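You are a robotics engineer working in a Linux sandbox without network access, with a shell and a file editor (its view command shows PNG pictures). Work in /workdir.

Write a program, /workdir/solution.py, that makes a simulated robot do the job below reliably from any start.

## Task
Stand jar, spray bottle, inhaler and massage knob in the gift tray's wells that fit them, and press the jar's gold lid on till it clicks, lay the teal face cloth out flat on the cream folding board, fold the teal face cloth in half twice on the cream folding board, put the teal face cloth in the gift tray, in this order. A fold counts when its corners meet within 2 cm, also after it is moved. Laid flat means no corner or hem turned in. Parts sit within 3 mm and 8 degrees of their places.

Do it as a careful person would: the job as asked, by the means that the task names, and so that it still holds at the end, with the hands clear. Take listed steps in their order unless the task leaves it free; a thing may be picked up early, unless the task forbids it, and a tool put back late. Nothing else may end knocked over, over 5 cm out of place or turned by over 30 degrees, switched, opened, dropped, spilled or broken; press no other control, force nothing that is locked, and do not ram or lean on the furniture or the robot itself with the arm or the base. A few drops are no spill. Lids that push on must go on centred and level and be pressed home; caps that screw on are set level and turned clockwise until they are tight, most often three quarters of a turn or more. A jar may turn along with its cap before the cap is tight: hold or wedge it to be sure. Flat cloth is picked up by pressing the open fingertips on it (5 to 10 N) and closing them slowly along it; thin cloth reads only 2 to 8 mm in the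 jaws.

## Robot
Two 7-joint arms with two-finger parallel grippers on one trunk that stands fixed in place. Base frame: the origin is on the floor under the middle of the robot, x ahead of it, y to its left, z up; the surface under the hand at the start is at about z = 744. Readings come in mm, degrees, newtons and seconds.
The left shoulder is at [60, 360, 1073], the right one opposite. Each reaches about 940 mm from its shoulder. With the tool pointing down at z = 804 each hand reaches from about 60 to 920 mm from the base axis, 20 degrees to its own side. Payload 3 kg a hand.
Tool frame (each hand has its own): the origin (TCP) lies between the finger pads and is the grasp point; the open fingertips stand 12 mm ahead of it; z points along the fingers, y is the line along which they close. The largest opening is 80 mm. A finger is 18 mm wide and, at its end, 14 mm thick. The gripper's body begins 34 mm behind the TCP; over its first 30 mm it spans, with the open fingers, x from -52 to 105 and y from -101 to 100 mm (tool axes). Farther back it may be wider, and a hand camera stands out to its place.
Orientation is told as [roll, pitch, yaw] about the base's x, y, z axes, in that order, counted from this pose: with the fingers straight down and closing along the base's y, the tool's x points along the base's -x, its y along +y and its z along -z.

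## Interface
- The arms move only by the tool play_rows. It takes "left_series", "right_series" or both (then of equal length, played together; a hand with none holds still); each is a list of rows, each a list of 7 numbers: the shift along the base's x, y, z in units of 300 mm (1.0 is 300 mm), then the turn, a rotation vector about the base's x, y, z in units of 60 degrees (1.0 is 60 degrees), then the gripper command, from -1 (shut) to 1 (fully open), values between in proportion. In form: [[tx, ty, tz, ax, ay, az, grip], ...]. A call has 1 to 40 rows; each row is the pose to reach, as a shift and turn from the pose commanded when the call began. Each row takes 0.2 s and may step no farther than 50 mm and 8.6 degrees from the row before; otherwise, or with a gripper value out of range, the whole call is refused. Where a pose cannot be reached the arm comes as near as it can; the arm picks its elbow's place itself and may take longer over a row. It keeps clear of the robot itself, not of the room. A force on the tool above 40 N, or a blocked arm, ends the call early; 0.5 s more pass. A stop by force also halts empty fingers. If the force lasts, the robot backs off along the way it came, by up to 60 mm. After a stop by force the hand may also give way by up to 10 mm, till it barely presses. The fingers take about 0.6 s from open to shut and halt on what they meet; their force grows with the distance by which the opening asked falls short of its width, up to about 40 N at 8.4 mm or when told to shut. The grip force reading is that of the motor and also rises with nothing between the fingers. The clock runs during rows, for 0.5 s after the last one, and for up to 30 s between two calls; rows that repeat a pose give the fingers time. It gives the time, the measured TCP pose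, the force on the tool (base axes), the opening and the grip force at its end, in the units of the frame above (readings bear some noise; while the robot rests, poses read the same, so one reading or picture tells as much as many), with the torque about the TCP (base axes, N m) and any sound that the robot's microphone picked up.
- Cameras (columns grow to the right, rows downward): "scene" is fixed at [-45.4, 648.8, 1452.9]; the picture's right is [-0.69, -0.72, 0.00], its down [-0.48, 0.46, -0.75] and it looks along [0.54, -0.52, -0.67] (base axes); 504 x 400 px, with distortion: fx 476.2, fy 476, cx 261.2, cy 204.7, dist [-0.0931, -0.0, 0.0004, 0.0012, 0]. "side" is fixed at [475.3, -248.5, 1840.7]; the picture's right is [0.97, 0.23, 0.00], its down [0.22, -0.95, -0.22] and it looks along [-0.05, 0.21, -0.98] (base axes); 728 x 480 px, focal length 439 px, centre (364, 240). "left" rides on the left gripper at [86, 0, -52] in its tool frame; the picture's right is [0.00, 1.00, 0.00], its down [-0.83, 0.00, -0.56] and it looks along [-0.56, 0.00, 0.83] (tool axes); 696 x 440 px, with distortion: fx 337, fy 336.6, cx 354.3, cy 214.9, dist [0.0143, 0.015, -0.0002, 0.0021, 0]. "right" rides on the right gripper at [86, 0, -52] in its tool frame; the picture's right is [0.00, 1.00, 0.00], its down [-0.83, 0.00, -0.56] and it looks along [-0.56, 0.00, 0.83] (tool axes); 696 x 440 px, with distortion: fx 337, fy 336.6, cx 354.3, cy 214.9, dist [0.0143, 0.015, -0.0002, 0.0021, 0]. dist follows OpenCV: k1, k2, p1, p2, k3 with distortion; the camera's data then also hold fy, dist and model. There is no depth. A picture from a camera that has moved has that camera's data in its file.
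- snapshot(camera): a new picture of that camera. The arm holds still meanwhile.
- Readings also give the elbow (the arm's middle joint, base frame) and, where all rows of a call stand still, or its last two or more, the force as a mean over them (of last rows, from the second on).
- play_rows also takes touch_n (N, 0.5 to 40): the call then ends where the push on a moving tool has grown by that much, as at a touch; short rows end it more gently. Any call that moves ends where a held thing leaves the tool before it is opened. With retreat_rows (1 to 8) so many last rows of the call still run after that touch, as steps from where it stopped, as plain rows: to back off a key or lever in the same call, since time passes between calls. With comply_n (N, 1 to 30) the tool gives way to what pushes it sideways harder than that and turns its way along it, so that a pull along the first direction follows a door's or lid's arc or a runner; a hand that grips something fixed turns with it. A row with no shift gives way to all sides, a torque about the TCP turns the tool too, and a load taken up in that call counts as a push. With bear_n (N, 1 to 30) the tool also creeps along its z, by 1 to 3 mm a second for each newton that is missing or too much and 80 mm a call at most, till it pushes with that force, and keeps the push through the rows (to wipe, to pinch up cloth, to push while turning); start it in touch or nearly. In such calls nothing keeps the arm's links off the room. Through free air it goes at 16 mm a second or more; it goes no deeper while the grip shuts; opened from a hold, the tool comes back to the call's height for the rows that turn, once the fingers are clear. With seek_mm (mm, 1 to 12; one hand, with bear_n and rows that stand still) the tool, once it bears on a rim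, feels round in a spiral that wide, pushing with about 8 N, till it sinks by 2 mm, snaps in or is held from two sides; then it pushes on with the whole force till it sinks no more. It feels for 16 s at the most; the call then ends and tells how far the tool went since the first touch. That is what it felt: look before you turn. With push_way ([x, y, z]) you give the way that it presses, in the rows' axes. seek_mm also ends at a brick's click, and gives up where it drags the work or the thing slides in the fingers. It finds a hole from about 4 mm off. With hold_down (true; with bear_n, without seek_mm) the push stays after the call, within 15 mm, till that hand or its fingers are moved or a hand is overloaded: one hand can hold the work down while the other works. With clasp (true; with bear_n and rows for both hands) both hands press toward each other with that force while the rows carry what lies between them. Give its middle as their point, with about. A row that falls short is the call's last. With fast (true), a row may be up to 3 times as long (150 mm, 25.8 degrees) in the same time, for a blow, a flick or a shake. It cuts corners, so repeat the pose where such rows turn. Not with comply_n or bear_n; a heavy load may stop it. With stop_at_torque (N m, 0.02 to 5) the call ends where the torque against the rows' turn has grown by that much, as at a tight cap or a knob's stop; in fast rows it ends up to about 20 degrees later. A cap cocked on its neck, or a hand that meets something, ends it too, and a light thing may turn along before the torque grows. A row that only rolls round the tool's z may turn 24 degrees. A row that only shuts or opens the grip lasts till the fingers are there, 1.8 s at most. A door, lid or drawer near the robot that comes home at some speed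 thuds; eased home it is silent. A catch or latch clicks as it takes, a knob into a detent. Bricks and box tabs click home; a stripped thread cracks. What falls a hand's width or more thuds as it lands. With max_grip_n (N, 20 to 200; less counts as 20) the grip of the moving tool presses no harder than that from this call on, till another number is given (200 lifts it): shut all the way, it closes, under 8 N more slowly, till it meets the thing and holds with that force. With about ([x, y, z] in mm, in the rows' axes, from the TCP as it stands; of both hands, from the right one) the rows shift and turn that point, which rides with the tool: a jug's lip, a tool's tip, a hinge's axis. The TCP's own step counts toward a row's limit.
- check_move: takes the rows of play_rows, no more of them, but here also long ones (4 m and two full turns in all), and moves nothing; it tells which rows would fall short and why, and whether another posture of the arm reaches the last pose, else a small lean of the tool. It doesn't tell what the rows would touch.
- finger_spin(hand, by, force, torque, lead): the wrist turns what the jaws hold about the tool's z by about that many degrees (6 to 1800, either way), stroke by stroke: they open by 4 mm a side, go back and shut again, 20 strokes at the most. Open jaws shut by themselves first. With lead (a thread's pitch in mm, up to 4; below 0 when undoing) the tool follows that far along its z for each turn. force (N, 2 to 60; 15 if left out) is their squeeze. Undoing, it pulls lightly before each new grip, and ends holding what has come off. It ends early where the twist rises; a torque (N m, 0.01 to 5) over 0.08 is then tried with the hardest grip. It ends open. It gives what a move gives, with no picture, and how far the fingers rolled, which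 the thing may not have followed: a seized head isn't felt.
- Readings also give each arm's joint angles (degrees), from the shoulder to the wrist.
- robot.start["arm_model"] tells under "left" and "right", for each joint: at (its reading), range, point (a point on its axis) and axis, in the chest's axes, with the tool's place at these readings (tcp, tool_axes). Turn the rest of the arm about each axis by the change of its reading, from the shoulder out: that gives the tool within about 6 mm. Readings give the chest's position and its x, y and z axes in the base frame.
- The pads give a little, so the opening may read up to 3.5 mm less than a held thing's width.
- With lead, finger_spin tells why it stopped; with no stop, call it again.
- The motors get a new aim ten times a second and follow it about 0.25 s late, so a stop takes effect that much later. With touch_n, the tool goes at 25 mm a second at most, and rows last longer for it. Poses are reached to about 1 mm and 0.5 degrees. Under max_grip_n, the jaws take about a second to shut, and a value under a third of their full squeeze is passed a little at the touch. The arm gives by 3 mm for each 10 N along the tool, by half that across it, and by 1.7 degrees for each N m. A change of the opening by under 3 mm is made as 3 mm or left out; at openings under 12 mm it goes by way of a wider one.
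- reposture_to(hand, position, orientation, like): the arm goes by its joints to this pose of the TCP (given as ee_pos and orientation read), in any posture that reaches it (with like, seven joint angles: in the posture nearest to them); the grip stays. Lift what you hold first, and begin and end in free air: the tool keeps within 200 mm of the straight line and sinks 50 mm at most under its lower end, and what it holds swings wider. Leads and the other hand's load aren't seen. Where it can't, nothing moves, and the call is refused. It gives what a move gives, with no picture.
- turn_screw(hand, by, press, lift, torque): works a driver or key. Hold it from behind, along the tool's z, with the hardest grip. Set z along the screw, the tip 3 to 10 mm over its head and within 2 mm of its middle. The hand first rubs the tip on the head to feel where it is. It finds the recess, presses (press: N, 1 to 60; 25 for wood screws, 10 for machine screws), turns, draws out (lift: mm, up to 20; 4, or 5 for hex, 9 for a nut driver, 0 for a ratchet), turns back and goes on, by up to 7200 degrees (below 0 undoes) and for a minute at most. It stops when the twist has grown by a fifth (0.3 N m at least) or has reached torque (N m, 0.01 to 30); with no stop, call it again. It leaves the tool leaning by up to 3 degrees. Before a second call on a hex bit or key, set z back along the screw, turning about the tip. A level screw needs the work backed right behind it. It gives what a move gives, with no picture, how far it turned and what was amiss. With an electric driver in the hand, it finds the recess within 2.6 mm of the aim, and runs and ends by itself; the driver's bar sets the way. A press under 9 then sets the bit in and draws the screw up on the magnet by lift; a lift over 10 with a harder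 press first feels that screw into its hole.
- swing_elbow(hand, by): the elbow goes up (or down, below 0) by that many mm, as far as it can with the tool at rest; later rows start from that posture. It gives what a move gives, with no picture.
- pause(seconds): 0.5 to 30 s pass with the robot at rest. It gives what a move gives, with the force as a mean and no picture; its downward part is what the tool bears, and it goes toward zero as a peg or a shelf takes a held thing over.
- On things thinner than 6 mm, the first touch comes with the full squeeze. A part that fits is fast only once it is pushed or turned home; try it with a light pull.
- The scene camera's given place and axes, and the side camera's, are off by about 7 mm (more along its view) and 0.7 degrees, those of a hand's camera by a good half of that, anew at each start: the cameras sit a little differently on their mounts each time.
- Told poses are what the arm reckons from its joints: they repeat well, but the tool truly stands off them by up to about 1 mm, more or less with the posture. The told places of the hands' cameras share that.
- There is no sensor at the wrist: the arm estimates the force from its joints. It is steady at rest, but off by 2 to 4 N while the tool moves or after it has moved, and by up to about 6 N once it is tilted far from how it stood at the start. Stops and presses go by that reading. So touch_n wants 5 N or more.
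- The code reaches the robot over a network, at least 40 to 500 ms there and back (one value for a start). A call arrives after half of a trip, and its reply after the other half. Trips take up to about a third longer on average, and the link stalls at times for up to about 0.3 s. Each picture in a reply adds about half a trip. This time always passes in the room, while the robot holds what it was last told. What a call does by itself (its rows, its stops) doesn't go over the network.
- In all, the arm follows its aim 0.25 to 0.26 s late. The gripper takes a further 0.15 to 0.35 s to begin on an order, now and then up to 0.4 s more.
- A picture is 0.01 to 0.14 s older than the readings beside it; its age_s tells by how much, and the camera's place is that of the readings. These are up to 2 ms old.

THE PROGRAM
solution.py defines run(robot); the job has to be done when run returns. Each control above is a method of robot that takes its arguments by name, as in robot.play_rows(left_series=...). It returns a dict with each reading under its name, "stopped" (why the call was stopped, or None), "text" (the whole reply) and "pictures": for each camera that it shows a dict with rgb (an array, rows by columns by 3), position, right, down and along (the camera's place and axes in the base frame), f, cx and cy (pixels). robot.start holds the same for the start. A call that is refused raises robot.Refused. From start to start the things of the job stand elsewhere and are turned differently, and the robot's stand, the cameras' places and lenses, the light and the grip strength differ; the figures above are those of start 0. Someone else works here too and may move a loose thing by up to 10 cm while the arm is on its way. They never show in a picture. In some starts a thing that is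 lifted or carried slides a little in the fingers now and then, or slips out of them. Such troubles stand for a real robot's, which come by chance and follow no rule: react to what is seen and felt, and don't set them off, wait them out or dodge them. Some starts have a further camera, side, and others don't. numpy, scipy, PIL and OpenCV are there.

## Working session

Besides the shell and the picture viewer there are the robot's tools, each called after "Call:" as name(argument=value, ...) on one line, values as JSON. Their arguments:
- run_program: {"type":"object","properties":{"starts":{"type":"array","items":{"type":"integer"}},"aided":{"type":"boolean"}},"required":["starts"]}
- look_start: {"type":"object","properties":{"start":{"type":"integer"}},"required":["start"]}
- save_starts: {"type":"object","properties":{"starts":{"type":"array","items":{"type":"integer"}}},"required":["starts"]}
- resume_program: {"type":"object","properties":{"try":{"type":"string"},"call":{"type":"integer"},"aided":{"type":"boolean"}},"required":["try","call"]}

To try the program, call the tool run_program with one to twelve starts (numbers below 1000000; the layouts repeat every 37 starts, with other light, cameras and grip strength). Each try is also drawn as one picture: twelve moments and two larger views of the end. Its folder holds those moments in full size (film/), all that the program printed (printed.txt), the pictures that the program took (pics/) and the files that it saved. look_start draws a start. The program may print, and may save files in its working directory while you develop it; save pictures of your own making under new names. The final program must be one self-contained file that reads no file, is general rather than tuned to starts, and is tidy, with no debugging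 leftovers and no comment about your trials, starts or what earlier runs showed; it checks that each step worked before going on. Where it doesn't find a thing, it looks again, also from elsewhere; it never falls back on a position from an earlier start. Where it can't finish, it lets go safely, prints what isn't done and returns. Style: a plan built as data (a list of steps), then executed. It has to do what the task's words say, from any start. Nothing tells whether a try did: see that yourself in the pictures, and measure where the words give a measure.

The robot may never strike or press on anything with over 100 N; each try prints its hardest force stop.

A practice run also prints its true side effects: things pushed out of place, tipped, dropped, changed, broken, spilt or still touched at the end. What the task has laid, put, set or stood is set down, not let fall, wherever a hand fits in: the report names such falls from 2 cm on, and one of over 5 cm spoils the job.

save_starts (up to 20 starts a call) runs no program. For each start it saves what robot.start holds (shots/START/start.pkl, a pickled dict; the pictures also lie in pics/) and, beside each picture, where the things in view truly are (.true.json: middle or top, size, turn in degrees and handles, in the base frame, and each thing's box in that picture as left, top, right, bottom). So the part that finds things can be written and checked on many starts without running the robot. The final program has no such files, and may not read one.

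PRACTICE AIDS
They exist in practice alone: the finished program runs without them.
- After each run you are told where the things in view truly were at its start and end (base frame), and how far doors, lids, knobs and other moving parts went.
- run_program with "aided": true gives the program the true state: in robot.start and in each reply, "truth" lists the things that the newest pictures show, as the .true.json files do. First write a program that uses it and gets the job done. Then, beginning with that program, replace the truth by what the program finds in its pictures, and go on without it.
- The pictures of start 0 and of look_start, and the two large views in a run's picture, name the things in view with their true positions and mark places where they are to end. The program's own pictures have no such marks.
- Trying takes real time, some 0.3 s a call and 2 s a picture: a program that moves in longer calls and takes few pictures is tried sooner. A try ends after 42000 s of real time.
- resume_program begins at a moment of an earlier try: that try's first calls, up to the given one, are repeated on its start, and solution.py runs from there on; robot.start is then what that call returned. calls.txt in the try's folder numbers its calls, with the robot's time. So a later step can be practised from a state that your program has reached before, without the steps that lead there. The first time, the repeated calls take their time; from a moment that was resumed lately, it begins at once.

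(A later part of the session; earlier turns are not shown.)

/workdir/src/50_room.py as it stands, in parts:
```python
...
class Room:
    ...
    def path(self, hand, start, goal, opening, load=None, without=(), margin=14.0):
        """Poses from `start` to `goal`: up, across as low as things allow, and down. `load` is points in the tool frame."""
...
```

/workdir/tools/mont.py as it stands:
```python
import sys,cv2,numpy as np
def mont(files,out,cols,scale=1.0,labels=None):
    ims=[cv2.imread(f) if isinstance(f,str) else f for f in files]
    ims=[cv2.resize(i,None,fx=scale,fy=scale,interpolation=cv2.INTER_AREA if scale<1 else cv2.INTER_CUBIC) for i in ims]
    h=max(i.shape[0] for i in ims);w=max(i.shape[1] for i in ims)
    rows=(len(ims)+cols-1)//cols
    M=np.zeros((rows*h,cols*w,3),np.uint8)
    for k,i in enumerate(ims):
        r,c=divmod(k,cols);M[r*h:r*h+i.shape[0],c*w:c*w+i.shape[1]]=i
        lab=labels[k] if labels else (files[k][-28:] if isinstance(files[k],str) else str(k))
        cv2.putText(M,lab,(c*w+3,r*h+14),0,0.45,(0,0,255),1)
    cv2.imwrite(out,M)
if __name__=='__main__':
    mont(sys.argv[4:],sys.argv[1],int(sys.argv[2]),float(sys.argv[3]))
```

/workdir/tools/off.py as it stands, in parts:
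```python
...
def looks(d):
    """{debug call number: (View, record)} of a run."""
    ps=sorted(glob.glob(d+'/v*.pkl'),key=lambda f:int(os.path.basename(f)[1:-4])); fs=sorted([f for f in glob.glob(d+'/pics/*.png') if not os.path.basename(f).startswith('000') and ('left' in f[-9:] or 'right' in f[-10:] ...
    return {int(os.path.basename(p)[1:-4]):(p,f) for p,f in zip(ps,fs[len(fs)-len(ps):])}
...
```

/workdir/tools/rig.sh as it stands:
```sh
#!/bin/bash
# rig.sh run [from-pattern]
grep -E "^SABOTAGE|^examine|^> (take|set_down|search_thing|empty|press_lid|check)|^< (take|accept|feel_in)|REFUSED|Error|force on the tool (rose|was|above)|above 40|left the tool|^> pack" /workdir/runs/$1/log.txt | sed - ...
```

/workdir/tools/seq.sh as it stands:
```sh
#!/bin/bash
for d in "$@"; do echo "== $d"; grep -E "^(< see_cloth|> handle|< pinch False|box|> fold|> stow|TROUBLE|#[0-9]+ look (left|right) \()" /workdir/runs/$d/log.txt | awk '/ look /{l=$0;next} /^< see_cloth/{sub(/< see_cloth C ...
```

```bash
cd /workdir; for s in 8 15 24 35 0; do echo == $s; grep -n -E "^SET|^landed|close look|^#[0-9]+ look" runs/029_start$s/log.txt | awk '/SET/{p=1} p' | cut -c1-60 | tr '\n' '|' | sed 's/ \+/ /g' | cut -c1-1100; echo; done; cat tools/pics.py
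```

```text
== 8
692:SET 2 0|697:#373 look left ([[754.0, -1.0, 748.0], [745.0, -8.0, 770|714:#384 look left ([[753.0, -17.0, 762.0], [743.0, -30.0, 7|717:landed [33.6 0.5]|720:SET 3 1|725:#387 look right ([[753.0, -17.0, 762.0], [743.0, -30.0, |733:#391 look left ([[753.0, -17.0, 762.0], [743.0, -30.0, 7|736:landed [34.8 0.6]|743:#394 look right ([[753.0, -17.0, 762.0], [743.0, -30.0, |745:close look 7.1|749:SET 2 4|754:#397 look left ([[753.0, -17.0, 762.0], [743.0, -30.0, 7|761:#400 look left ([[753.0, -17.0, 762.0], [743.0, -30.0, 7|764:landed [34.6 0.3]|767:SET 3 5|772:#403 look right ([[753.0, -17.0, 762.0], [743.0, -30.0, |780:#407 look left ([[753.0, -17.0, 762.0], [743.0, -30.0, 7|783:landed [34.6 0.9]|790:#410 look right ([[753.0, -17.0, 762.0], [743.0, -30.0, |792:close look 6.5|795:SET 4 6|799:#412 look right ([[753.0, -17.0, 762.0], [743.0, -30.0, |807:#414 look right ([[753.0, -17.0, 762.0], [743.0, -30.0, |815:#418 look left ([[753.0, -17.0, 762.0], [743.0, -30.0, 7|822:#421 look right ([[753.0, -17.0, 762.0], [743.0, -30.0, |830:#425 look left ([[753.0, -17.0, 762.0], [743.0, -30.0, 7

== 15
547:SET 1 0|551:#289 look left ([[712.0, 261.0, 749.0], [706.0, 262.0, 7|568:#300 look left ([[704.0, 273.0, 747.0], [703.0, 272.0, 7|571:landed [ 5.6 -2.4]|577:#302 look left ([[704.0, 273.0, 747.0], [703.0, 272.0, 7|579:close look 21.2|583:SET 2 1|587:#304 look left ([[704.0, 273.0, 747.0], [703.0, 272.0, 7|604:#315 look left ([[712.0, 269.0, 774.0], [707.0, 266.0, 7|607:landed [23.4 -0.2]|610:SET 3 2|614:#317 look left ([[712.0, 269.0, 774.0], [707.0, 266.0, 7|631:#328 look left ([[683.0, 326.0, 744.0], [713.0, 271.0, 7|634:landed [41.9 0.6]|640:#330 look left ([[683.0, 326.0, 744.0], [713.0, 271.0, 7|642:close look 78.0|646:SET 0 3|650:#332 look left ([[683.0, 326.0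, 744.0], [713.0, 271.0, 7|665:#341 look left ([[691.0, 318.0, 746.0], [717.0, 264.0, 7|668:landed [38.5 1.2]|671:SET 1 4|675:#343 look left ([[691.0, 318.0, 746.0], [717.0, 264.0, 7|690:#352 look left ([[697.0, 308.0, 747.0], [723.0, 254.0, 7|693:landed [34.2 1.8]|699:#354 look left ([[697.0, 308.0, 747.0], [723.0, 254.0, 7|701:close look 64.2|705:SET 2 5|709:#356 look left ([[697.0, 308.0, 747.0], [723.0, 254.0, 7|72

== 24
481:SET 2 2|485:#245 look left ([[752.0, 67.0, 757.0], [749.0, 69.0, 765|502:#256 look left ([[745.0, 57.0, 776.0], [743.0, 63.0, 787|505:landed [15.2 0.6]|507:SET 4 6|512:#259 look right ([[745.0, 57.0, 776.0], [743.0, 63.0, 78|521:#262 look left ([[745.0, 57.0, 776.0], [743.0, 63.0, 787|539:#274 look right ([[648.0, -176.0, 780.0], [648.0, -167.0|547:#277 look left ([[648.0, -176.0, 780.0], [648.0, -167.0,|557:#280 look right ([[648.0, -176.0, 780.0], [648.0, -167.0|559:close look 21.2|

== 35
501:SET 0 0|505:#258 look left ([[704.0, 230.0, 747.0], [699.0, 240.0, 7|522:#269 look left ([[699.0, 247.0, 747.0], [698.0, 250.0, 7|525:landed [11.8 -3.9]|528:SET 1 1|532:#271 look left ([[699.0, 247.0, 747.0], [698.0, 250.0, 7|549:#282 look left ([[703.0, 247.0, 747.0], [708.0, 242.0, 7|552:landed [16.8 -1.5]|558:#284 look left ([[703.0, 247.0, 747.0], [708.0, 242.0, 7|560:close look 25.5|564:SET 2 2|568:#286 look left ([[703.0, 247.0, 747.0], [708.0, 242.0, 7|585:#297 look left ([[703.0, 233.0, 763.0], [709.0, 232.0, 7|588:landed [12.9 -1.1]|591:SET 3 3|595:#299 look left ([[703.0, 233.0, 763.0], [709.0, 232.0, 7|612:#310 look left ([[676.0, 288.0, 743.0], [710.0, 243.0, 7|615:landed [32. 6.1]|621:#312 look left ([[676.0, 288.0, 743.0], [710.0, 243.0, 7|623:close look 74.3|627:SET 0 4|631:#314 look left ([[676.0, 288.0, 743.0], [710.0, 243.0, 7|646:#323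 look left ([[679.0, 291.0, 743.0], [714.0, 245.0, 7|649:landed [34.8 6.5]|652:SET 1 5|656:#325 look left ([[679.0, 291.0, 743.0], [714.0, 245.0, 7|671:#334 look left ([[681.0, 295.0, 743.0], [717.0, 250.0, 7|674:landed [41.8 7.3]|

== 0
340:SET 1 0|345:#162 look left ([[638.0, -92.0, 765.0], [640.0, -91.0, 7|360:#171 look left ([[638.0, -101.0, 764.0], [640.0, -102.0,|363:landed [11.3 2.9]|370:#174 look right ([[638.0, -101.0, 764.0], [640.0, -102.0|372:close look 17.0|376:SET 2 1|381:#177 look left ([[638.0, -101.0, 764.0], [640.0, -102.0,|398:#188 look left ([[642.0, -89.0, 765.0], [646.0, -86.0, 7|401:landed [18.9 -2.7]|404:SET 3 2|408:#190 look left ([[642.0, -89.0, 765.0], [646.0, -86.0, 7|415:#193 look left ([[642.0, -89.0, 765.0], [646.0, -86.0, 7|418:landed [20.3 -3.1]|425:#196 look right ([[642.0, -89.0, 765.0], [646.0, -86.0, |427:close look 19.2|431:SET 0 3|436:#199 look left ([[642.0, -89.0, 765.0], [646.0, -86.0, 7|443:#202 look left ([[642.0, -89.0, 765.0], [646.0, -86.0, 7|446:landed [20.2 -3.5]|449:SET 1 4|453:#204 look left ([[642.0, -89.0, 765.0], [646.0, -86.0, 7|460:#207 look left ([[642.0, -89.0, 765.0], [646.0, -86.0, 7|463:landed [19.1 -2.2]|470:#210 look right ([[642.0, -89.0, 765.0], [646.0, -86.0, |472:close look 18.8|476:SET 2 5|481:#213 look left ([[642.0, -89.0, 765.0], [646.0, -86.0, 7|

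"""pics.py run COLS SCALE n... [crop x0,y0,x1,y1] : montage of hand looks"""
import sys; sys.path.insert(0,'/workdir/tools')
from off import *
d='/workdir/runs/'+sys.argv[1]; cols=int(sys.argv[2]); sc=float(sys.argv[3]); L=looks(d); a=sys.argv[4:]; crop=None
if 'crop' in a: crop=[int(k) for k in a[-1].split(',')]; a=a[:-2]
ims=[cv2.imread(L[int(n)][1]) for n in a]
if crop: ims=[i[crop[1]:crop[3],crop[0]:crop[2]] for i in ims]
mont(ims,'/workdir/scratch/m.png',cols,sc,a)
```

```bash
cd /workdir; python3 - <<'E'
import sys; sys.path.insert(0,'tools')
from off import *
ims=[];lab=[]
for r,ns in (('029_start8',(384,394,397)),('029_start15',(315,317,302)),('029_start35',(297,299,284)),('029_start24',(256,262,280))):
    L=looks('/workdir/runs/'+r)
    for n in ns:
        ims.append(cv2.imread(L[n][1])); lab.append(f'{r[9:]}:{n}')
mont(ims,'/workdir/scratch/m.png',3,0.8,lab)
E
```

```text
(no output)
```

View /workdir/scratch/m.png

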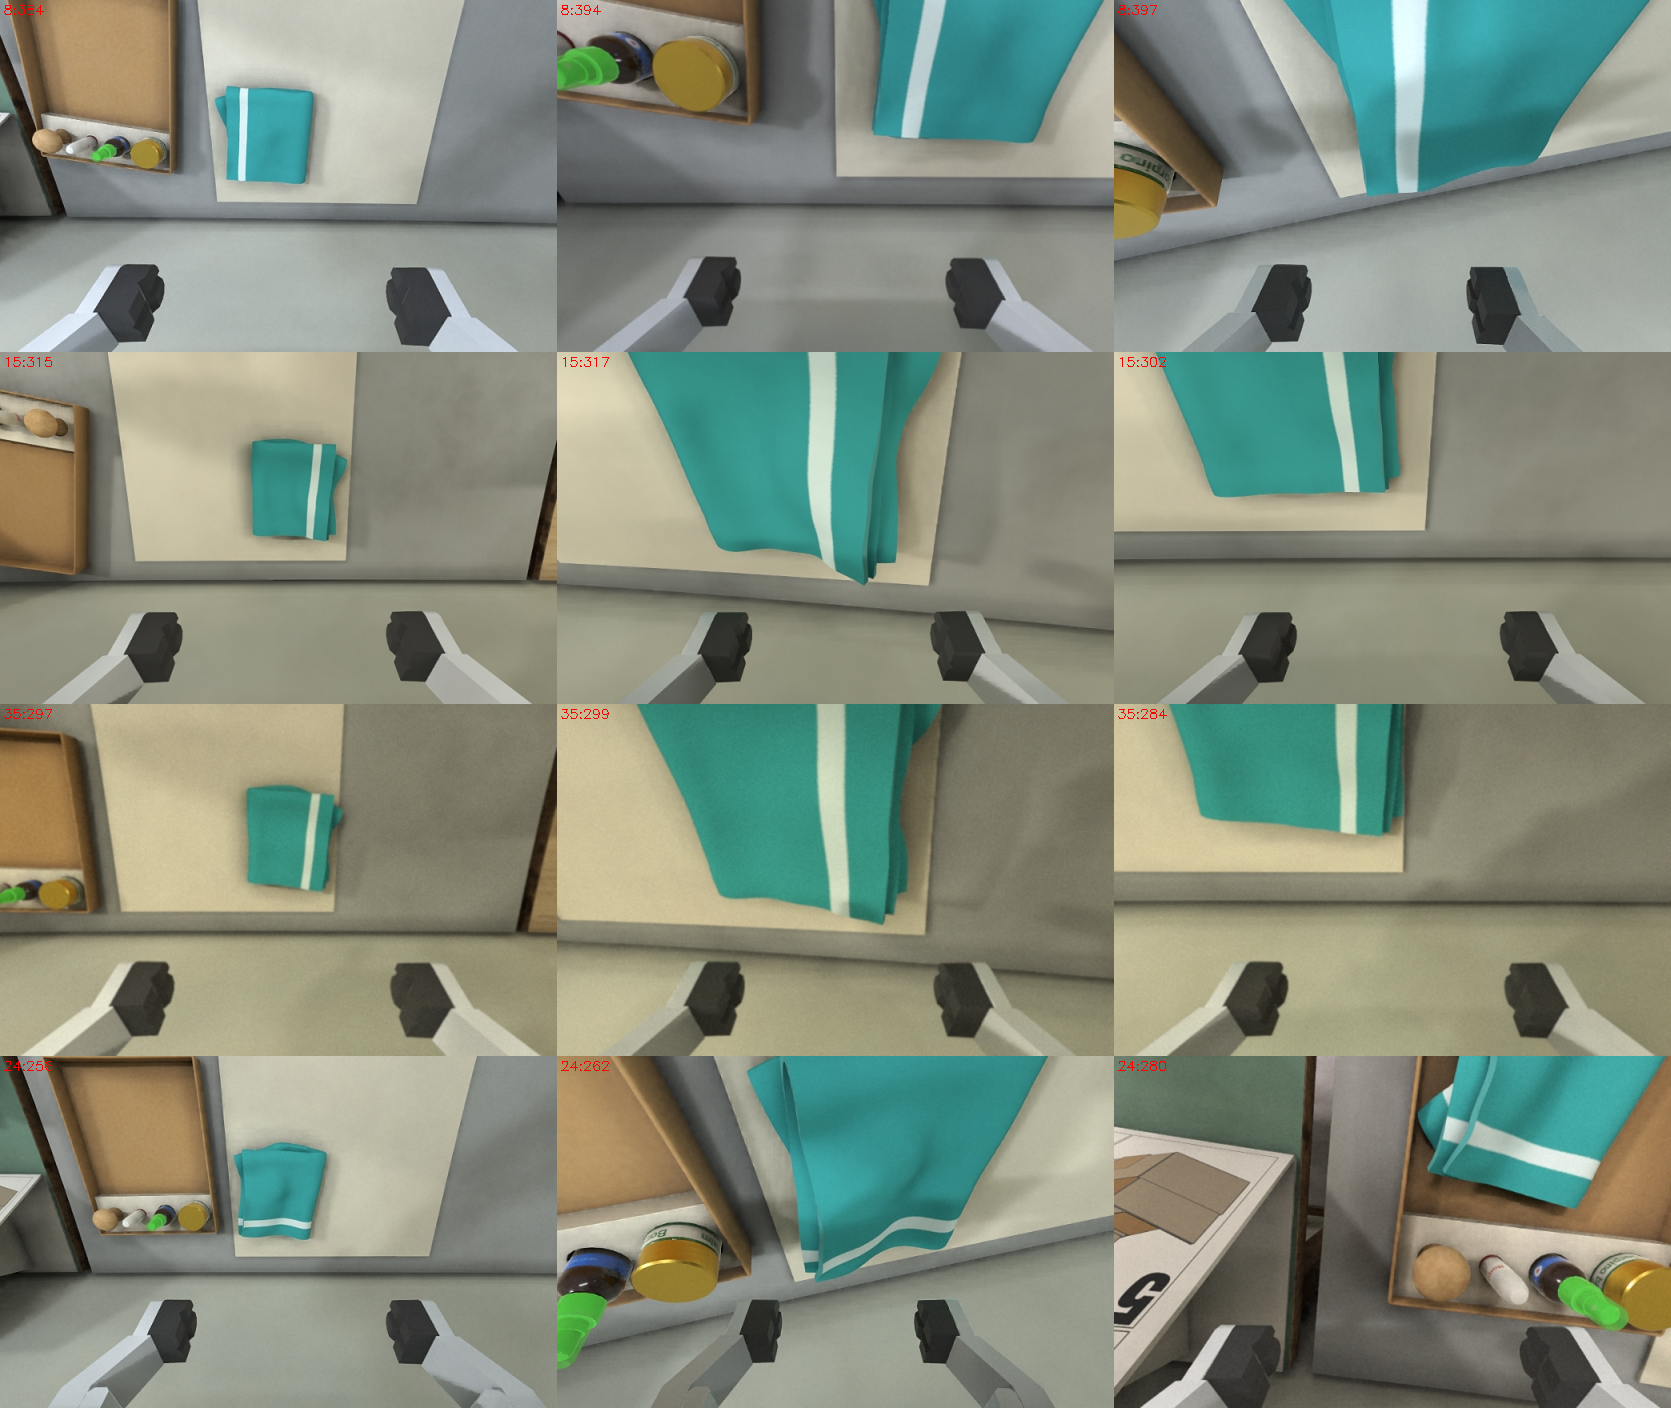

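```bash
cd /workdir; ls dev; cat src/40_arms.py | sed -n 1,200p; grep -n "def pinching" -A32 src/50_room.py
```

```text
__pycache__
base.py
clothx.py
cycle.py
debug.py
pat.py
reachx.py
resume.py
sabotage.py
stuck.py
x.py


# ---------------------------------------------------------------- the arms

FELL_SHORT = "the arm fell short"


def box_points(x, y, z, step=12.0):
    """Points on the surface of a box."""
    grid = np.stack(np.meshgrid(*[np.linspace(a, b, math.ceil((b - a) / step) + 1) for a, b in (x, y, z)], indexing="ij"), -1)
    inner = np.zeros(grid.shape[:3], bool)
    inner[1:-1, 1:-1, 1:-1] = True
    return grid[~inner]


HAND_BODY = np.vstack([box_points((-20, 20), (-101, 101), (-74, -34), 14), box_points((-52, -28), (-16, 16), (-90, -43)),
                       box_points((68, 108), (-16, 16), (-76, -36), 14), box_points((20, 68), (-6, 6), (-80, -62)),
                       box_points((-22, 22), (-101, 101), (-100, -99), 25),
                       *(at_height(52 * ring(12), z) for z in (-110, -150, -200))])


@functools.lru_cache(maxsize=32)
def hand_points(opening):
    """Points on the hand, in its tool frame."""
    finger = np.array([[x, opening / 2 + share * thickness, z] for x in (-9.5, 0, 9.5) for share in (0, 0.5, 1)
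                       for z, thickness in ((FINGERTIP, 14), (4, 14), (-6, 16), (-16, 20), (-26, 25))])
    return np.vstack([finger, finger * (1, -1, 1), HAND_BODY])


def bearing(hand, xy):
    return heading(np.asarray(xy)[:2] - SHOULDER[hand][:2])


def stretch(hand, pose):
    """How far the wrist lies from the shoulder."""
    arm = pose.p - WRIST_BACK * pose.R[:, 2] - SHOULDER[hand]
    along = arm @ pose.R[:, 2]
    return math.hypot(along, np.linalg.norm(arm - along * pose.R[:, 2]) - WRIST_OFFSET)


def wrist_bend(hand, pose):
    """How far the tool points below the line of the forearm, with the elbow up, and how far aside."""
    ahead = direction(bearing(hand, pose.p))
    lean = math.atan2(pose.R[:2, 2] @ ahead, -pose.R[2, 2])
    out = dist(pose.p[:2], SHOULDER[hand][:2]) - WRIST_BACK * math.sin(lean) - WRIST_OFFSET * math.cos(lean)
    up = pose.p[2] - SHOULDER[hand][2] - WRIST_BACK * pose.R[2, 2] - WRIST_OFFSET * math.sin(lean)
    length = math.hypot(out, up)
    corner = math.acos(np.clip((FOREARM ** 2 + length ** 2 - UPPER_ARM ** 2) / (2 * FOREARM * length), -1, 1))
    return math.degrees(math.atan2(up, out) - corner - lean) + 78, math.degrees(math.asin(pose.R[:2, 2] @ across(ahead)))


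def reach_left(hand, pose):
    """How well the arm reaches this pose: above 0 it does."""
    length, (bend, aside) = stretch(hand, pose), wrist_bend(hand, pose)
    twist = (angles_of(pose.R)[0] - bearing(hand, pose.p)) * SIDE[hand]
    return min(710 - length, (length - 195) / 3, 115 - twist, twist + 190, 2 * (bend + max(28, abs(aside) - 12)), 2 * (170 - bend))


def hands_apart(poses, opening):
    """The gap between the two hands at these poses."""
    left, right = (poses[hand].p + hand_points(opening) @ poses[hand].R.T for hand in HANDS)
    return cKDTree(left).query(right)[0].min()


class Arms:
    """Moves and pictures of the robot, in absolute poses. Openings are in mm."""

    def __init__(self, robot):
        self.robot, self.reading = robot, robot.start
        self.opening = {hand: 80.0 for hand in HANDS}
        self.cameras = {}
        self.sounds = []

    def pose(self, hand):
        roll, pitch, yaw = self.reading[hand + "_orientation"]
        return Pose(np.array(self.reading[hand + "_ee_pos"], float), tool(yaw, pitch, roll))

    def width(self, hand):
        return self.reading[hand + "_width"]

    def dropped(self, hand):
        return self.width(hand) < 2 or "left the tool" in (self.reading.get("stopped") or "")

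    def twisted(self, hand):
        """Whether the shoulder or the wrist has turned over, so that its joints soon come to their ends."""
        joints = self.reading[hand + "_joint angles"]
        return abs(joints[0] + SIDE[hand] * bearing(hand, self.pose(hand).p)) > 100 or (joints[5] < 0 and abs(joints[4]) > 100)

    def reposture(self, hand, point, yaw):
        """Go to the point by the joints, ending with the elbow up and the fingers down."""
        out = bearing(hand, point)
        with contextlib.suppress(self.robot.Refused):
            self.reading = self.robot.reposture_to(hand=hand, position=point.tolist(), orientation=[0, 0, yaw],
                                                   like=[-SIDE[hand] * out, 10, 0, 115, 0, 55, SIDE[hand] * (yaw - out)])

    def raise_elbow(self, hand):
        with contextlib.suppress(self.robot.Refused):
            self.reading = self.robot.swing_elbow(hand=hand, by=60)

    def look(self, hand):
        view = View(self.robot.snapshot(camera=hand)["pictures"][hand], self.pose(hand), self.width(hand))
        return self.cameras[hand].adopt(view) if hand in self.cameras else view

    def rows(self, hand, track):
        start = self.pose(hand)
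        return [[*((pose.p - start.p) / 300).tolist(),
                 *(Rotation.from_matrix(pose.R @ start.R.T).as_rotvec(degrees=True) / 60).tolist(),
                 float(np.clip(opening / 40 - 1, -1, 1))] for pose, opening in track]

    def play(self, tracks, **options):
        """Play, for each hand, a list of (pose, opening). Returns why it was stopped, or None."""
        count = max(map(len, tracks.values()))
        tracks = {hand: track + track[-1:] * (count - len(track)) for hand, track in tracks.items()}
        done = 0
        while done < count:
            end = min(done + 40, count)
            for hand, track in tracks.items():
                end = next((i for i in range(done + 1, end) if turn_between(self.pose(hand), track[i][0]) > 160), end)
            self.reading = self.robot.play_rows(
                **{hand + "_series": self.rows(hand, track[done:end]) for hand, track in tracks.items()}, **options)
            self.opening.update({hand: track[end - 1][1] for hand, track in tracks.items()})
            self.sounds.append(self.reading.get("heard"))
            if self.reading["stopped"]:
                return self.reading["stopped"]
            for hand, track in tracks.items():
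                here, aim, ahead = self.pose(hand), track[end - 1][0], track[min(end, count - 1)][0]
                short = any(key.startswith(hand + " hand out of reach") for key in self.reading)
                if short and (dist(here.p, aim.p) > 3 or turn_between(here, aim) > 2):
                    return FELL_SHORT
                if end < count and (dist(here.p, ahead.p) > 49 or turn_between(here, ahead) > 8.5):
                    return FELL_SHORT
            done = end
        return None

    def move(self, paths, opening=None, step=42.0, ease=True, **options):
        """Move each hand through its list of poses, all hands in step. Returns why it was stopped, or None."""
        paths = {hand: [self.pose(hand), *path] for hand, path in paths.items()}
        count = max(map(len, paths.values()))
        paths = {hand: path + path[-1:] * (count - len(path)) for hand, path in paths.items()}
        lengths = np.max([[max(dist(a.p, b.p) / step, turn_between(a, b) / 7.0, 1e-4) for a, b in zip(path, path[1:])]
                          for path in paths.values()], 0)
        marks = np.concatenate([[0], lengths.cumsum()])
        halts = [0] + [i for i in range(1, count - 1) if ease and any(
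            unit(path[i].p - path[i - 1].p) @ unit(path[i + 1].p - path[i].p) < 0.5 for path in paths.values())] + [count - 1]
        times = []
        for a, b in zip(marks[halts], marks[halts[1:]]):
            paces = np.array([0.5, *[1.0] * max(math.ceil(b - a - 0.9), 0), 0.4]) if ease and b - a > 0.5 \
                else np.ones(math.ceil(b - a))
            times += list(a + (b - a) * paces.cumsum() / paces.sum())
        places = np.interp(times, marks, np.arange(count))
        legs = np.minimum(places.astype(int), count - 2)
        return self.play({hand: [(between(path[i], path[i + 1], place - i), self.opening[hand] if opening is None else opening)
                                 for i, place in zip(legs, places)] for hand, path in paths.items()}, **options)

    def go(self, hand, *path, **options):
        return self.move({hand: path}, **options)

    def grip(self, hand, opening):
        self.play({hand: [(self.pose(hand), opening)]})

    def press(self, hand, force, rows, **options):
        """Bear straight down with this force."""
        return self.play({hand: [(self.pose(hand), self.opening[hand])] * rows}, bear_n=force, push_way=[0, 0, -1], **options)
192:    def pinching(self, hand, pinch, bite):
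193-        """The ways to set the open fingertips on the cloth, one on each side of its edge: (cost, yaw, pose)."""
194-        middle = pinch.edge + bite.depth * pinch.inward
195-        floor = self.floor_at(middle) or TABLE_Z
196-        blocks, found = self.near(at_height(middle, floor)), []
197-        for side, lean in itertools.product((90, -90), (0, 12, -12, 22, -22, 32, -32)):
198-            yaw = wrap(heading(pinch.inward) + side)
199-            R = turn(at_height(across(pinch.inward), 0), -bite.roll) @ tool(yaw, -lean)
200-            pose = Pose(at_height(middle, floor + tip_depth(lean) + 2 + (bite.opening / 2 + 7) * math.sin(math.radians(bite.roll))), R)
201-            found.append((self.crowding(hand, shifted(pose, 10 * UP), bite.opening, blocks) + 2 * abs(lean), yaw, pose))
202-        return sorted((option for option in found if option[0] < math.inf), key=first)
203-
204-    def free_spots(self, thing):
205-        """Places on the board with room for a hand, those that both hands reach best first."""
206-        spots = [at_height(self.board + offset, BOARD_Z) for offset in itertools.product((-130, -40, 50), (-120, 0, 120))]
207-        spots = [s for s in spots if all(dist(s[:2], stance.p[:2]) > 80 for t, stance in self.stances.items() if t is not thing)]
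208-        return sorted(spots, key=lambda s: max(dist(s, SHOULDER[hand]) for hand in HANDS))
209-
210-    def path(self, hand, start, goal, opening, load=None, without=(), margin=14.0):
211-        """Poses from `start` to `goal`: up, across as low as things allow, and down. `load` is points in the tool frame."""
212-        count = max(math.ceil(dist(start.p[:2], goal.p[:2]) / 15), math.ceil(turn_between(start, goal) / 5), 1)
213-        shape = hand_points(opening) if load is None else np.vstack([hand_points(opening), load])
214-        blocks, poses = self.blocks(without), []
215-        for k in range(count + 1):
216-            pose = between(start, goal, k / count)
217-            if 0 < k < count:
218-                pose = shifted(pose, -max(stretch(hand, pose) - 703, 0) * at_height(direction(bearing(hand, pose.p)), 0))
219-                pose = shifted(pose, (-max((pose.p + shape @ pose.R.T)[:, 0].max() - self.wall + 10, 0), 0, 0))
220-            beside, above = gaps(pose.p + shape @ pose.R.T, blocks)
221-            poses.append(shifted(pose, max(margin - above[beside < margin + 4].min(initial=margin), 0) * UP))
222-        heights = ndimage.maximum_filter1d([pose.p[2] for pose in poses], 5)
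223-        steps = np.arange(count + 1)
224-        heights = (heights - 12.0 * np.abs(steps[:, None] - steps)).max(1)
```

```bash
cd /workdir; tools/rig.sh 029_start21 150 | tail -40
```

```text
pack jar;take jar G(0,left,[20. 0.],w37/53);+;in:True;acc:True;pack bottle;take bottle G(13,left,[ 10. -25.],w20/36);+;#38 left the tool;search_thing 
```

```bash
cd /workdir; cat dev/clothx.py | head -30; cat dev/resume.py; cat src/60_job.py
```

```text
from base import *
SH={'left':np.array([60,360,1073.]),'right':np.array([60,-360,1073.])}
def stretch(h,p,R):
    z=R[:,2]; a=np.array(p,float)-207*z-SH[h]; al=a@z; rad=np.linalg.norm(a-al*z)
    return math.hypot(al,rad-88)
def teal(rgb):
    f=cv2.GaussianBlur(rgb,(0,0),0.8).astype(np.float32)+2
    r,g,b=f[...,0],f[...,1],f[...,2]
    return (r<0.62*g)&(b>0.68*g)&(b<1.35*g)&(g>30)
class Plan:
    def __init__(s,v,B,z=747,half=(260,560)):
        s.x1,s.y1=B[0]+half[0],B[1]+half[1]
        s.im=v.plan(B[0]-half[0],s.x1,B[1]-260,s.y1,z)
    def xy(s,px): px=np.asarray(px,float); return np.stack([s.x1-px[...,1],s.y1-px[...,0]],-1)
    def px(s,xy): xy=np.asarray(xy,float); return np.stack([s.y1-xy[...,1],s.x1-xy[...,0]],-1)
def silhouette(pl):
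    m=cv2.morphologyEx(teal(pl.im).astype(np.uint8),cv2.MORPH_OPEN,np.ones((3,3),np.uint8))
    m=cv2.morphologyEx(m,cv2.MORPH_CLOSE,cv2.getStructuringElement(cv2.MORPH_ELLIPSE,(21,21)))
    c=max(cv2.findContours(m,cv2.RETR_EXTERNAL,cv2.CHAIN_APPROX_NONE)[0],key=cv2.contourArea)
    return pl.xy(c[:,0]),cv2.contourArea(c)
def view_pose(h,at,height=370):
    for pitch in (22,18,14,10,6,2,-2,-6,-10):
        R=tool(0,pitch); cam=np.array([at[0]-height*math.tan(math.radians(34-pitch-4)),at[1],744+height])
        p=cam-R@[86,0,-52]
        if stretch(h,p,R)<695: break
    return p,R
N=[0]
def dump(b,v,B,tag,marks=()):
    pl=Plan(v,B); im=pl.im.copy()
    c=b.thing('teal face cloth')

# resume: the state comes from the earlier try whose log shows this clock and pose
import glob as _glob, os as _os, re as _re
_run_all = run
def run(robot):
    if robot.start['clock'] < 1: return _run_all(robot)
    s = robot.start; found = None
    for d in sorted(_glob.glob('/workdir/runs/*'), reverse=True):
        for f in _glob.glob(d + '/v*.pkl'):
            if _os.path.realpath(d) == _os.getcwd(): continue
            r = _pickle.load(open(f, 'rb'))
            if r['tray'] and dist(r['pose'][0], s[r['hand'] + '_ee_pos']) < 1.0 and abs(r.get('clock', s['clock']) - s['clock']) < 1 \
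                    and ('clock' in r or any(abs(float(c) - s['clock']) < 1 for c in _re.findall(r'\[([\d.]+) \+', open(d + '/log.txt').read()))):
                found = r; break
        if found: break
    log('resumed from', f, s['clock'], s['left_ee_pos'], s['left_width'])
    global PLAN
    def restore(self):
        for h, c in found['cams'].items():
            self.arms.cameras[h] = Camera.__new__(Camera); self.arms.cameras[h].__dict__.update(c)
        self.room = Room(found['board']); self.room.tray = Tray(*found['tray'])
        self.placed = set(THINGS); self.room.stances = {t: upright(self.place_of(t)) for t in THINGS}
        self.arms.opening = {h: s[h + '_width'] for h in HANDS}
        self.side = -1; self.__dict__.update(found.get('extra', {}))
        cloth = self.note_cloth(self.arms.look(found['hand']))
        self.cloth = cloth
        return True
    ratio = None
    steps = PLAN
    def choose(self):
        ratio = self.cloth.area / CLOTH_SIDE ** 2; b = self.cloth.box((1, 0)); fill = self.cloth.area / dist(b[0], b[1]) / dist(b[1], b[2])
        skip = 0 if fill < 0.85 or ratio > 0.7 else 2 if ratio > 0.4 else 3
        PLAN[2:] = steps[8 + skip:]
        return True
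    PLAN = [Step('restore', restore, ()), Step('choose', choose, ()), steps[8]]
    _last['limit'] = s['clock'] + _last.get('more', 400)
    _run_all(robot)


# ---------------------------------------------------------------- looking round and getting about

PARK = {"left": Pose(np.array([330.0, 560.0, 1100.0]), tool()), "right": Pose(np.array([330.0, -480.0, 1100.0]), tool())}
SURVEYS = (((480, 400), (480, -100)), ((420, 250), (420, -200)), ((560, 520), (560, 60)))
SURVEY_Z = 1130.0
LID_SEAT = 30.0         # the shut lid's rim above the jar's foot


class Worker:
    """The robot at its workplace."""

    def __init__(self, robot):
        self.arms = Arms(robot)
        self.room = None
        self.placed = set()
        self.load = None
        self.setbacks = 0

    def park(self, hand):
        if dist(self.arms.pose(hand).p, PARK[hand].p) > 30:
            self.follow(hand, PARK[hand], 80.0)

    def follow(self, hand, goal, opening, load=None, without=(), step=42.0):
        """Go to the goal by a free path. Returns why the move was stopped, or None."""
        arms = self.arms
        for attempt in range(3):
            start = arms.pose(hand)
            path = self.room.path(hand, start, goal, max(opening, arms.width(hand)), load, without)
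            if opening > arms.opening[hand] and path[0].p[2] > start.p[2] + 5:      # the jaws open once they are clear
                arms.go(hand, path.pop(0), step=step)
            stop = arms.go(hand, *path or [goal], opening=opening, step=step)
            if attempt == 0 and (stop == FELL_SHORT or arms.twisted(hand)):
                self.untwist(hand, goal)
            elif stop != FELL_SHORT:
                break
        return stop

    def untwist(self, hand, goal):
        """Bring the arm back to its usual posture, high over the goal and away from the wall."""
        def aloft(point):
            point = np.array([min(point[0], self.room.wall - 200), point[1], max(point[2], 1000)])
            reach = point[:2] - SHOULDER[hand][:2]
            return at_height(SHOULDER[hand][:2] + min(np.linalg.norm(reach), 680) * unit(reach), point[2])

        arms = self.arms
        for side_step in ((0, 0, 0), (0, 0, 0), (60, 0, 0), (20, SIDE[hand] * 60, 0), (30, 0, -20)):
            here = shifted(arms.pose(hand), side_step)
            arms.go(hand, here, Pose(at_height(here.p, max(here.p[2], 900)), here.R), Pose(aloft(here.p), here.R))
            if arms.pose(hand).p[2] > 890:
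                return arms.reposture(hand, aloft(goal.p), float(angles_of(goal.R)[0]))
            arms.raise_elbow(hand)

    def travel(self, hand, goal, opening=80.0, **options):
        self.park(OTHER[hand])
        return self.follow(hand, goal, opening, **options)

    def view_of(self, target, height, hands=HANDS, yaw=0.0, aslant=0.0):
        """A picture of the target by the first of these hands that gets there."""
        for hand in hands:
            pose = self.room.viewpoint(hand, target, height, yaw, aslant)
            if pose is not None:
                self.travel(hand, pose)
                return self.arms.look(hand)
        raise Trouble("no hand gets a view of the place")

    def nearest_hands(self, xy):
        return sorted(HANDS, key=lambda hand: dist(xy[:2], SHOULDER[hand][:2]))

    def survey(self):
        """Find the board, calibrate the hands' cameras on it, and find the tray and the things."""
        arms, views, middle = self.arms, {hand: [] for hand in HANDS}, None
        for places in SURVEYS:
            arms.move({hand: [Pose(at_height(xy, SURVEY_Z), tool(0, 12))] for hand, xy in zip(HANDS, places)}, opening=80.0)
            for hand in HANDS:
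                views[hand].append(arms.look(hand))
            middle = find_board(views["left"] + views["right"])
            if middle is not None:
                break
        else:
            raise Trouble("the folding board was not found")
        self.room = Room(middle)
        for hand, side in (("right", 1), ("left", -1)):
            for count, (height, yaw) in enumerate(((330, 0), (270, 55), (300, 25), (250, -30), (360, 10))):
                views[hand].append(self.view_of(at_height(middle, BOARD_Z), height, [hand], side * yaw))
                if count and (camera := Camera(views[hand], middle)).fits:
                    break
            else:
                raise Trouble(f"the {hand} hand's camera could not be calibrated")
            arms.cameras[hand] = camera
        self.room = Room(np.mean([camera.board for camera in arms.cameras.values()], 0))
        views = [arms.cameras[hand].adopt(view) for hand in ("right", "left") for view in views[hand]]
        if not any(map(self.note_tray, views)):
            self.search(self.note_tray, (0, -330), "gift tray")
        for view in views:
            self.note_things(view)
        view = self.view_of(at_height(self.room.board + (-70, 340), TABLE_Z), 400)
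        self.note_things(view)
        self.note_cloth(view)
        for thing in THINGS:
            if thing not in self.room.stances:
                self.search_thing(thing)
        return True

    def search(self, note, near, name):
        """Look over the table, beginning at that place, till `note` reports success with a picture."""
        spots = sorted(itertools.product((-90, 90), (-330, -110, 110, 350)), key=lambda spot: dist(spot, near))
        for yaw, spot in itertools.product((0, 40), [near, *spots]):
            target = at_height(self.room.board + spot, TABLE_Z)
            found = note(self.view_of(target, 300, self.nearest_hands(target), yaw))
            if found:
                return found
        raise Trouble(f"the {name} was not found")

    def search_thing(self, thing):
        """Find a thing that is not where it was, however it has come to lie."""
        last = self.room.stances.pop(thing, None)
        near = (0, 330) if last is None else np.clip(last.p[:2] - self.room.board, (-140, -400), (140, 430))
        self.search(lambda view: self.examine(view, thing), near, thing.name)

    def examine(self, view, thing):
        """Follow up what looks like the thing in a picture with a second one. Returns whether it is the thing."""
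        room, tried = self.room, []
        with self.hiding(view, thing):
            guesses = guess_stances(view, thing, room.floor_at)
            for middle in map(thing.middle, guesses):
                if len(tried) == 2 or any(dist(middle, other) < 30 for other in tried):
                    continue
                tried.append(middle)
                for yaw, aslant in sorted(((0, 0), (0, 28), (55, 28), (-55, 28)), key=lambda way: abs(
                        dist(unit(view.place - middle), unit([*-math.tan(math.radians(way[1])) * direction(way[0]), 1])) - 0.55))[:2]:
                    second = self.view_of(middle, 230, self.nearest_hands(middle), yaw, aslant)
                    with self.hiding(second, thing):
                        score, stance = max((triangulate([view, second], thing, guess) for guess in guesses), key=first)
                    log('examine', score, thing.middle(stance), tilt(stance), heading(stance.R[:, 2])) #DBG
                    if score:
                        floor = room.floor_at(stance.p) or TABLE_Z
                        level = stands(stance) and abs(stance.p[2] - floor) < 6
                        room.stances[thing] = upright(at_height(thing.middle(stance), floor)) if level else stance
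                        return True
        return False

    def hiding(self, view, thing):
        """Meanwhile the picture does not count where other things cover it from nearer by."""
        place = self.room.stances.get(thing)
        limit = math.inf if place is None else dist(place.p[:2], view.place[:2]) - 5
        return view.without({other: stance for other, stance in self.room.stances.items()
                             if dist(stance.p[:2], view.place[:2]) < limit and other is not thing and (thing, other) != (LID, JAR)})

    def note_things(self, view):
        for thing in THINGS:
            if thing not in self.placed and not (self.load and self.load.thing is thing):
                self.note_thing(view, thing)

    def note_thing(self, view, thing):
        """Update a loose thing's place from a picture. Returns whether that shows it."""
        room, stance = self.room, None
        last = room.stances.get(thing)
        if last is not None:
            with self.hiding(view, thing):
                stance = confirm(view, thing, last, SLIDING if stands(last) else SWIVELLING)[1]
        if stance is None and (last is None or stands(last)):
            stance = find_standing(view, thing, lambda xy: None if room.tray.covers(xy, 15) else room.floor_at(xy))
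        if stance is not None:
            room.stances[thing] = stance
        return stance is not None

    def note_cloth(self, view):
        """The cloth in a picture, or None; the hands will keep clear of it."""
        cloth = sight_cloth(view, self.room.low - 90, self.room.high + 30)
        if cloth:
            self.room.cloth = cloth.blocks()
        return cloth

    def note_tray(self, view, well=None):
        """Update the tray's place from a picture, most exactly at the given empty well. Returns whether that worked."""
        room = self.room
        tray = room.tray and self.fit_tray(view, room.tray, well)
        if tray is None:
            rough = sight_tray(view, room.low, room.high)
            tray = rough and self.fit_tray(view, rough, well)
        if tray is not None:
            room.tray = tray
            room.stances.update({thing: upright(self.place_of(thing)) for thing in self.placed})
        return tray is not None

    def fit_tray(self, view, tray, well):
        """The tray near this place, by its empty wells or else by the things in it; or None."""
        taken = {thing: upright(tray.well(thing.name)) for thing in self.placed if thing.name in WELLS}
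        empty = sorted(set(WELLS) - {thing.name for thing in taken}, key=lambda name: (name != well, -WELLS[name][2]))
        if empty:
            with view.without(taken):
                found = fit_wells(view, tray, empty)
            if found or well:
                return found
        if LID in self.placed:
            taken[LID] = shifted(taken.pop(JAR), LID_SEAT * UP)
        pairs = []
        for thing, stance in taken.items():
            fitted = fit_outline([view], thing, stance, reaches=(9.0, 5.0, 3.0, 2.0), lowest=INSERT_Z + 2)
            if edge_match(view, thing, fitted, INSERT_Z + 2) > 0.7:
                pairs.append((tray.local(stance.p), fitted.p[:2]))
        if len(pairs) < min(max(len(taken), 2), 3):
            return None
        wells, places = np.swapaxes(pairs, 0, 1)
        fit = least_squares(lambda v: (Tray(v[:2], v[2]).point(wells) - places).ravel(), [*tray.middle, tray.yaw])
        log('tray by things', fit.x, fit.fun) #DBG
        return Tray(fit.x[:2], fit.x[2]) if np.abs(fit.fun).max() < 3 else None

    def place_of(self, thing):
        """Where the thing's foot is to end."""
        return self.room.tray.well(JAR.name) + LID_SEAT * UP if thing is LID else self.room.tray.well(thing.name)
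```

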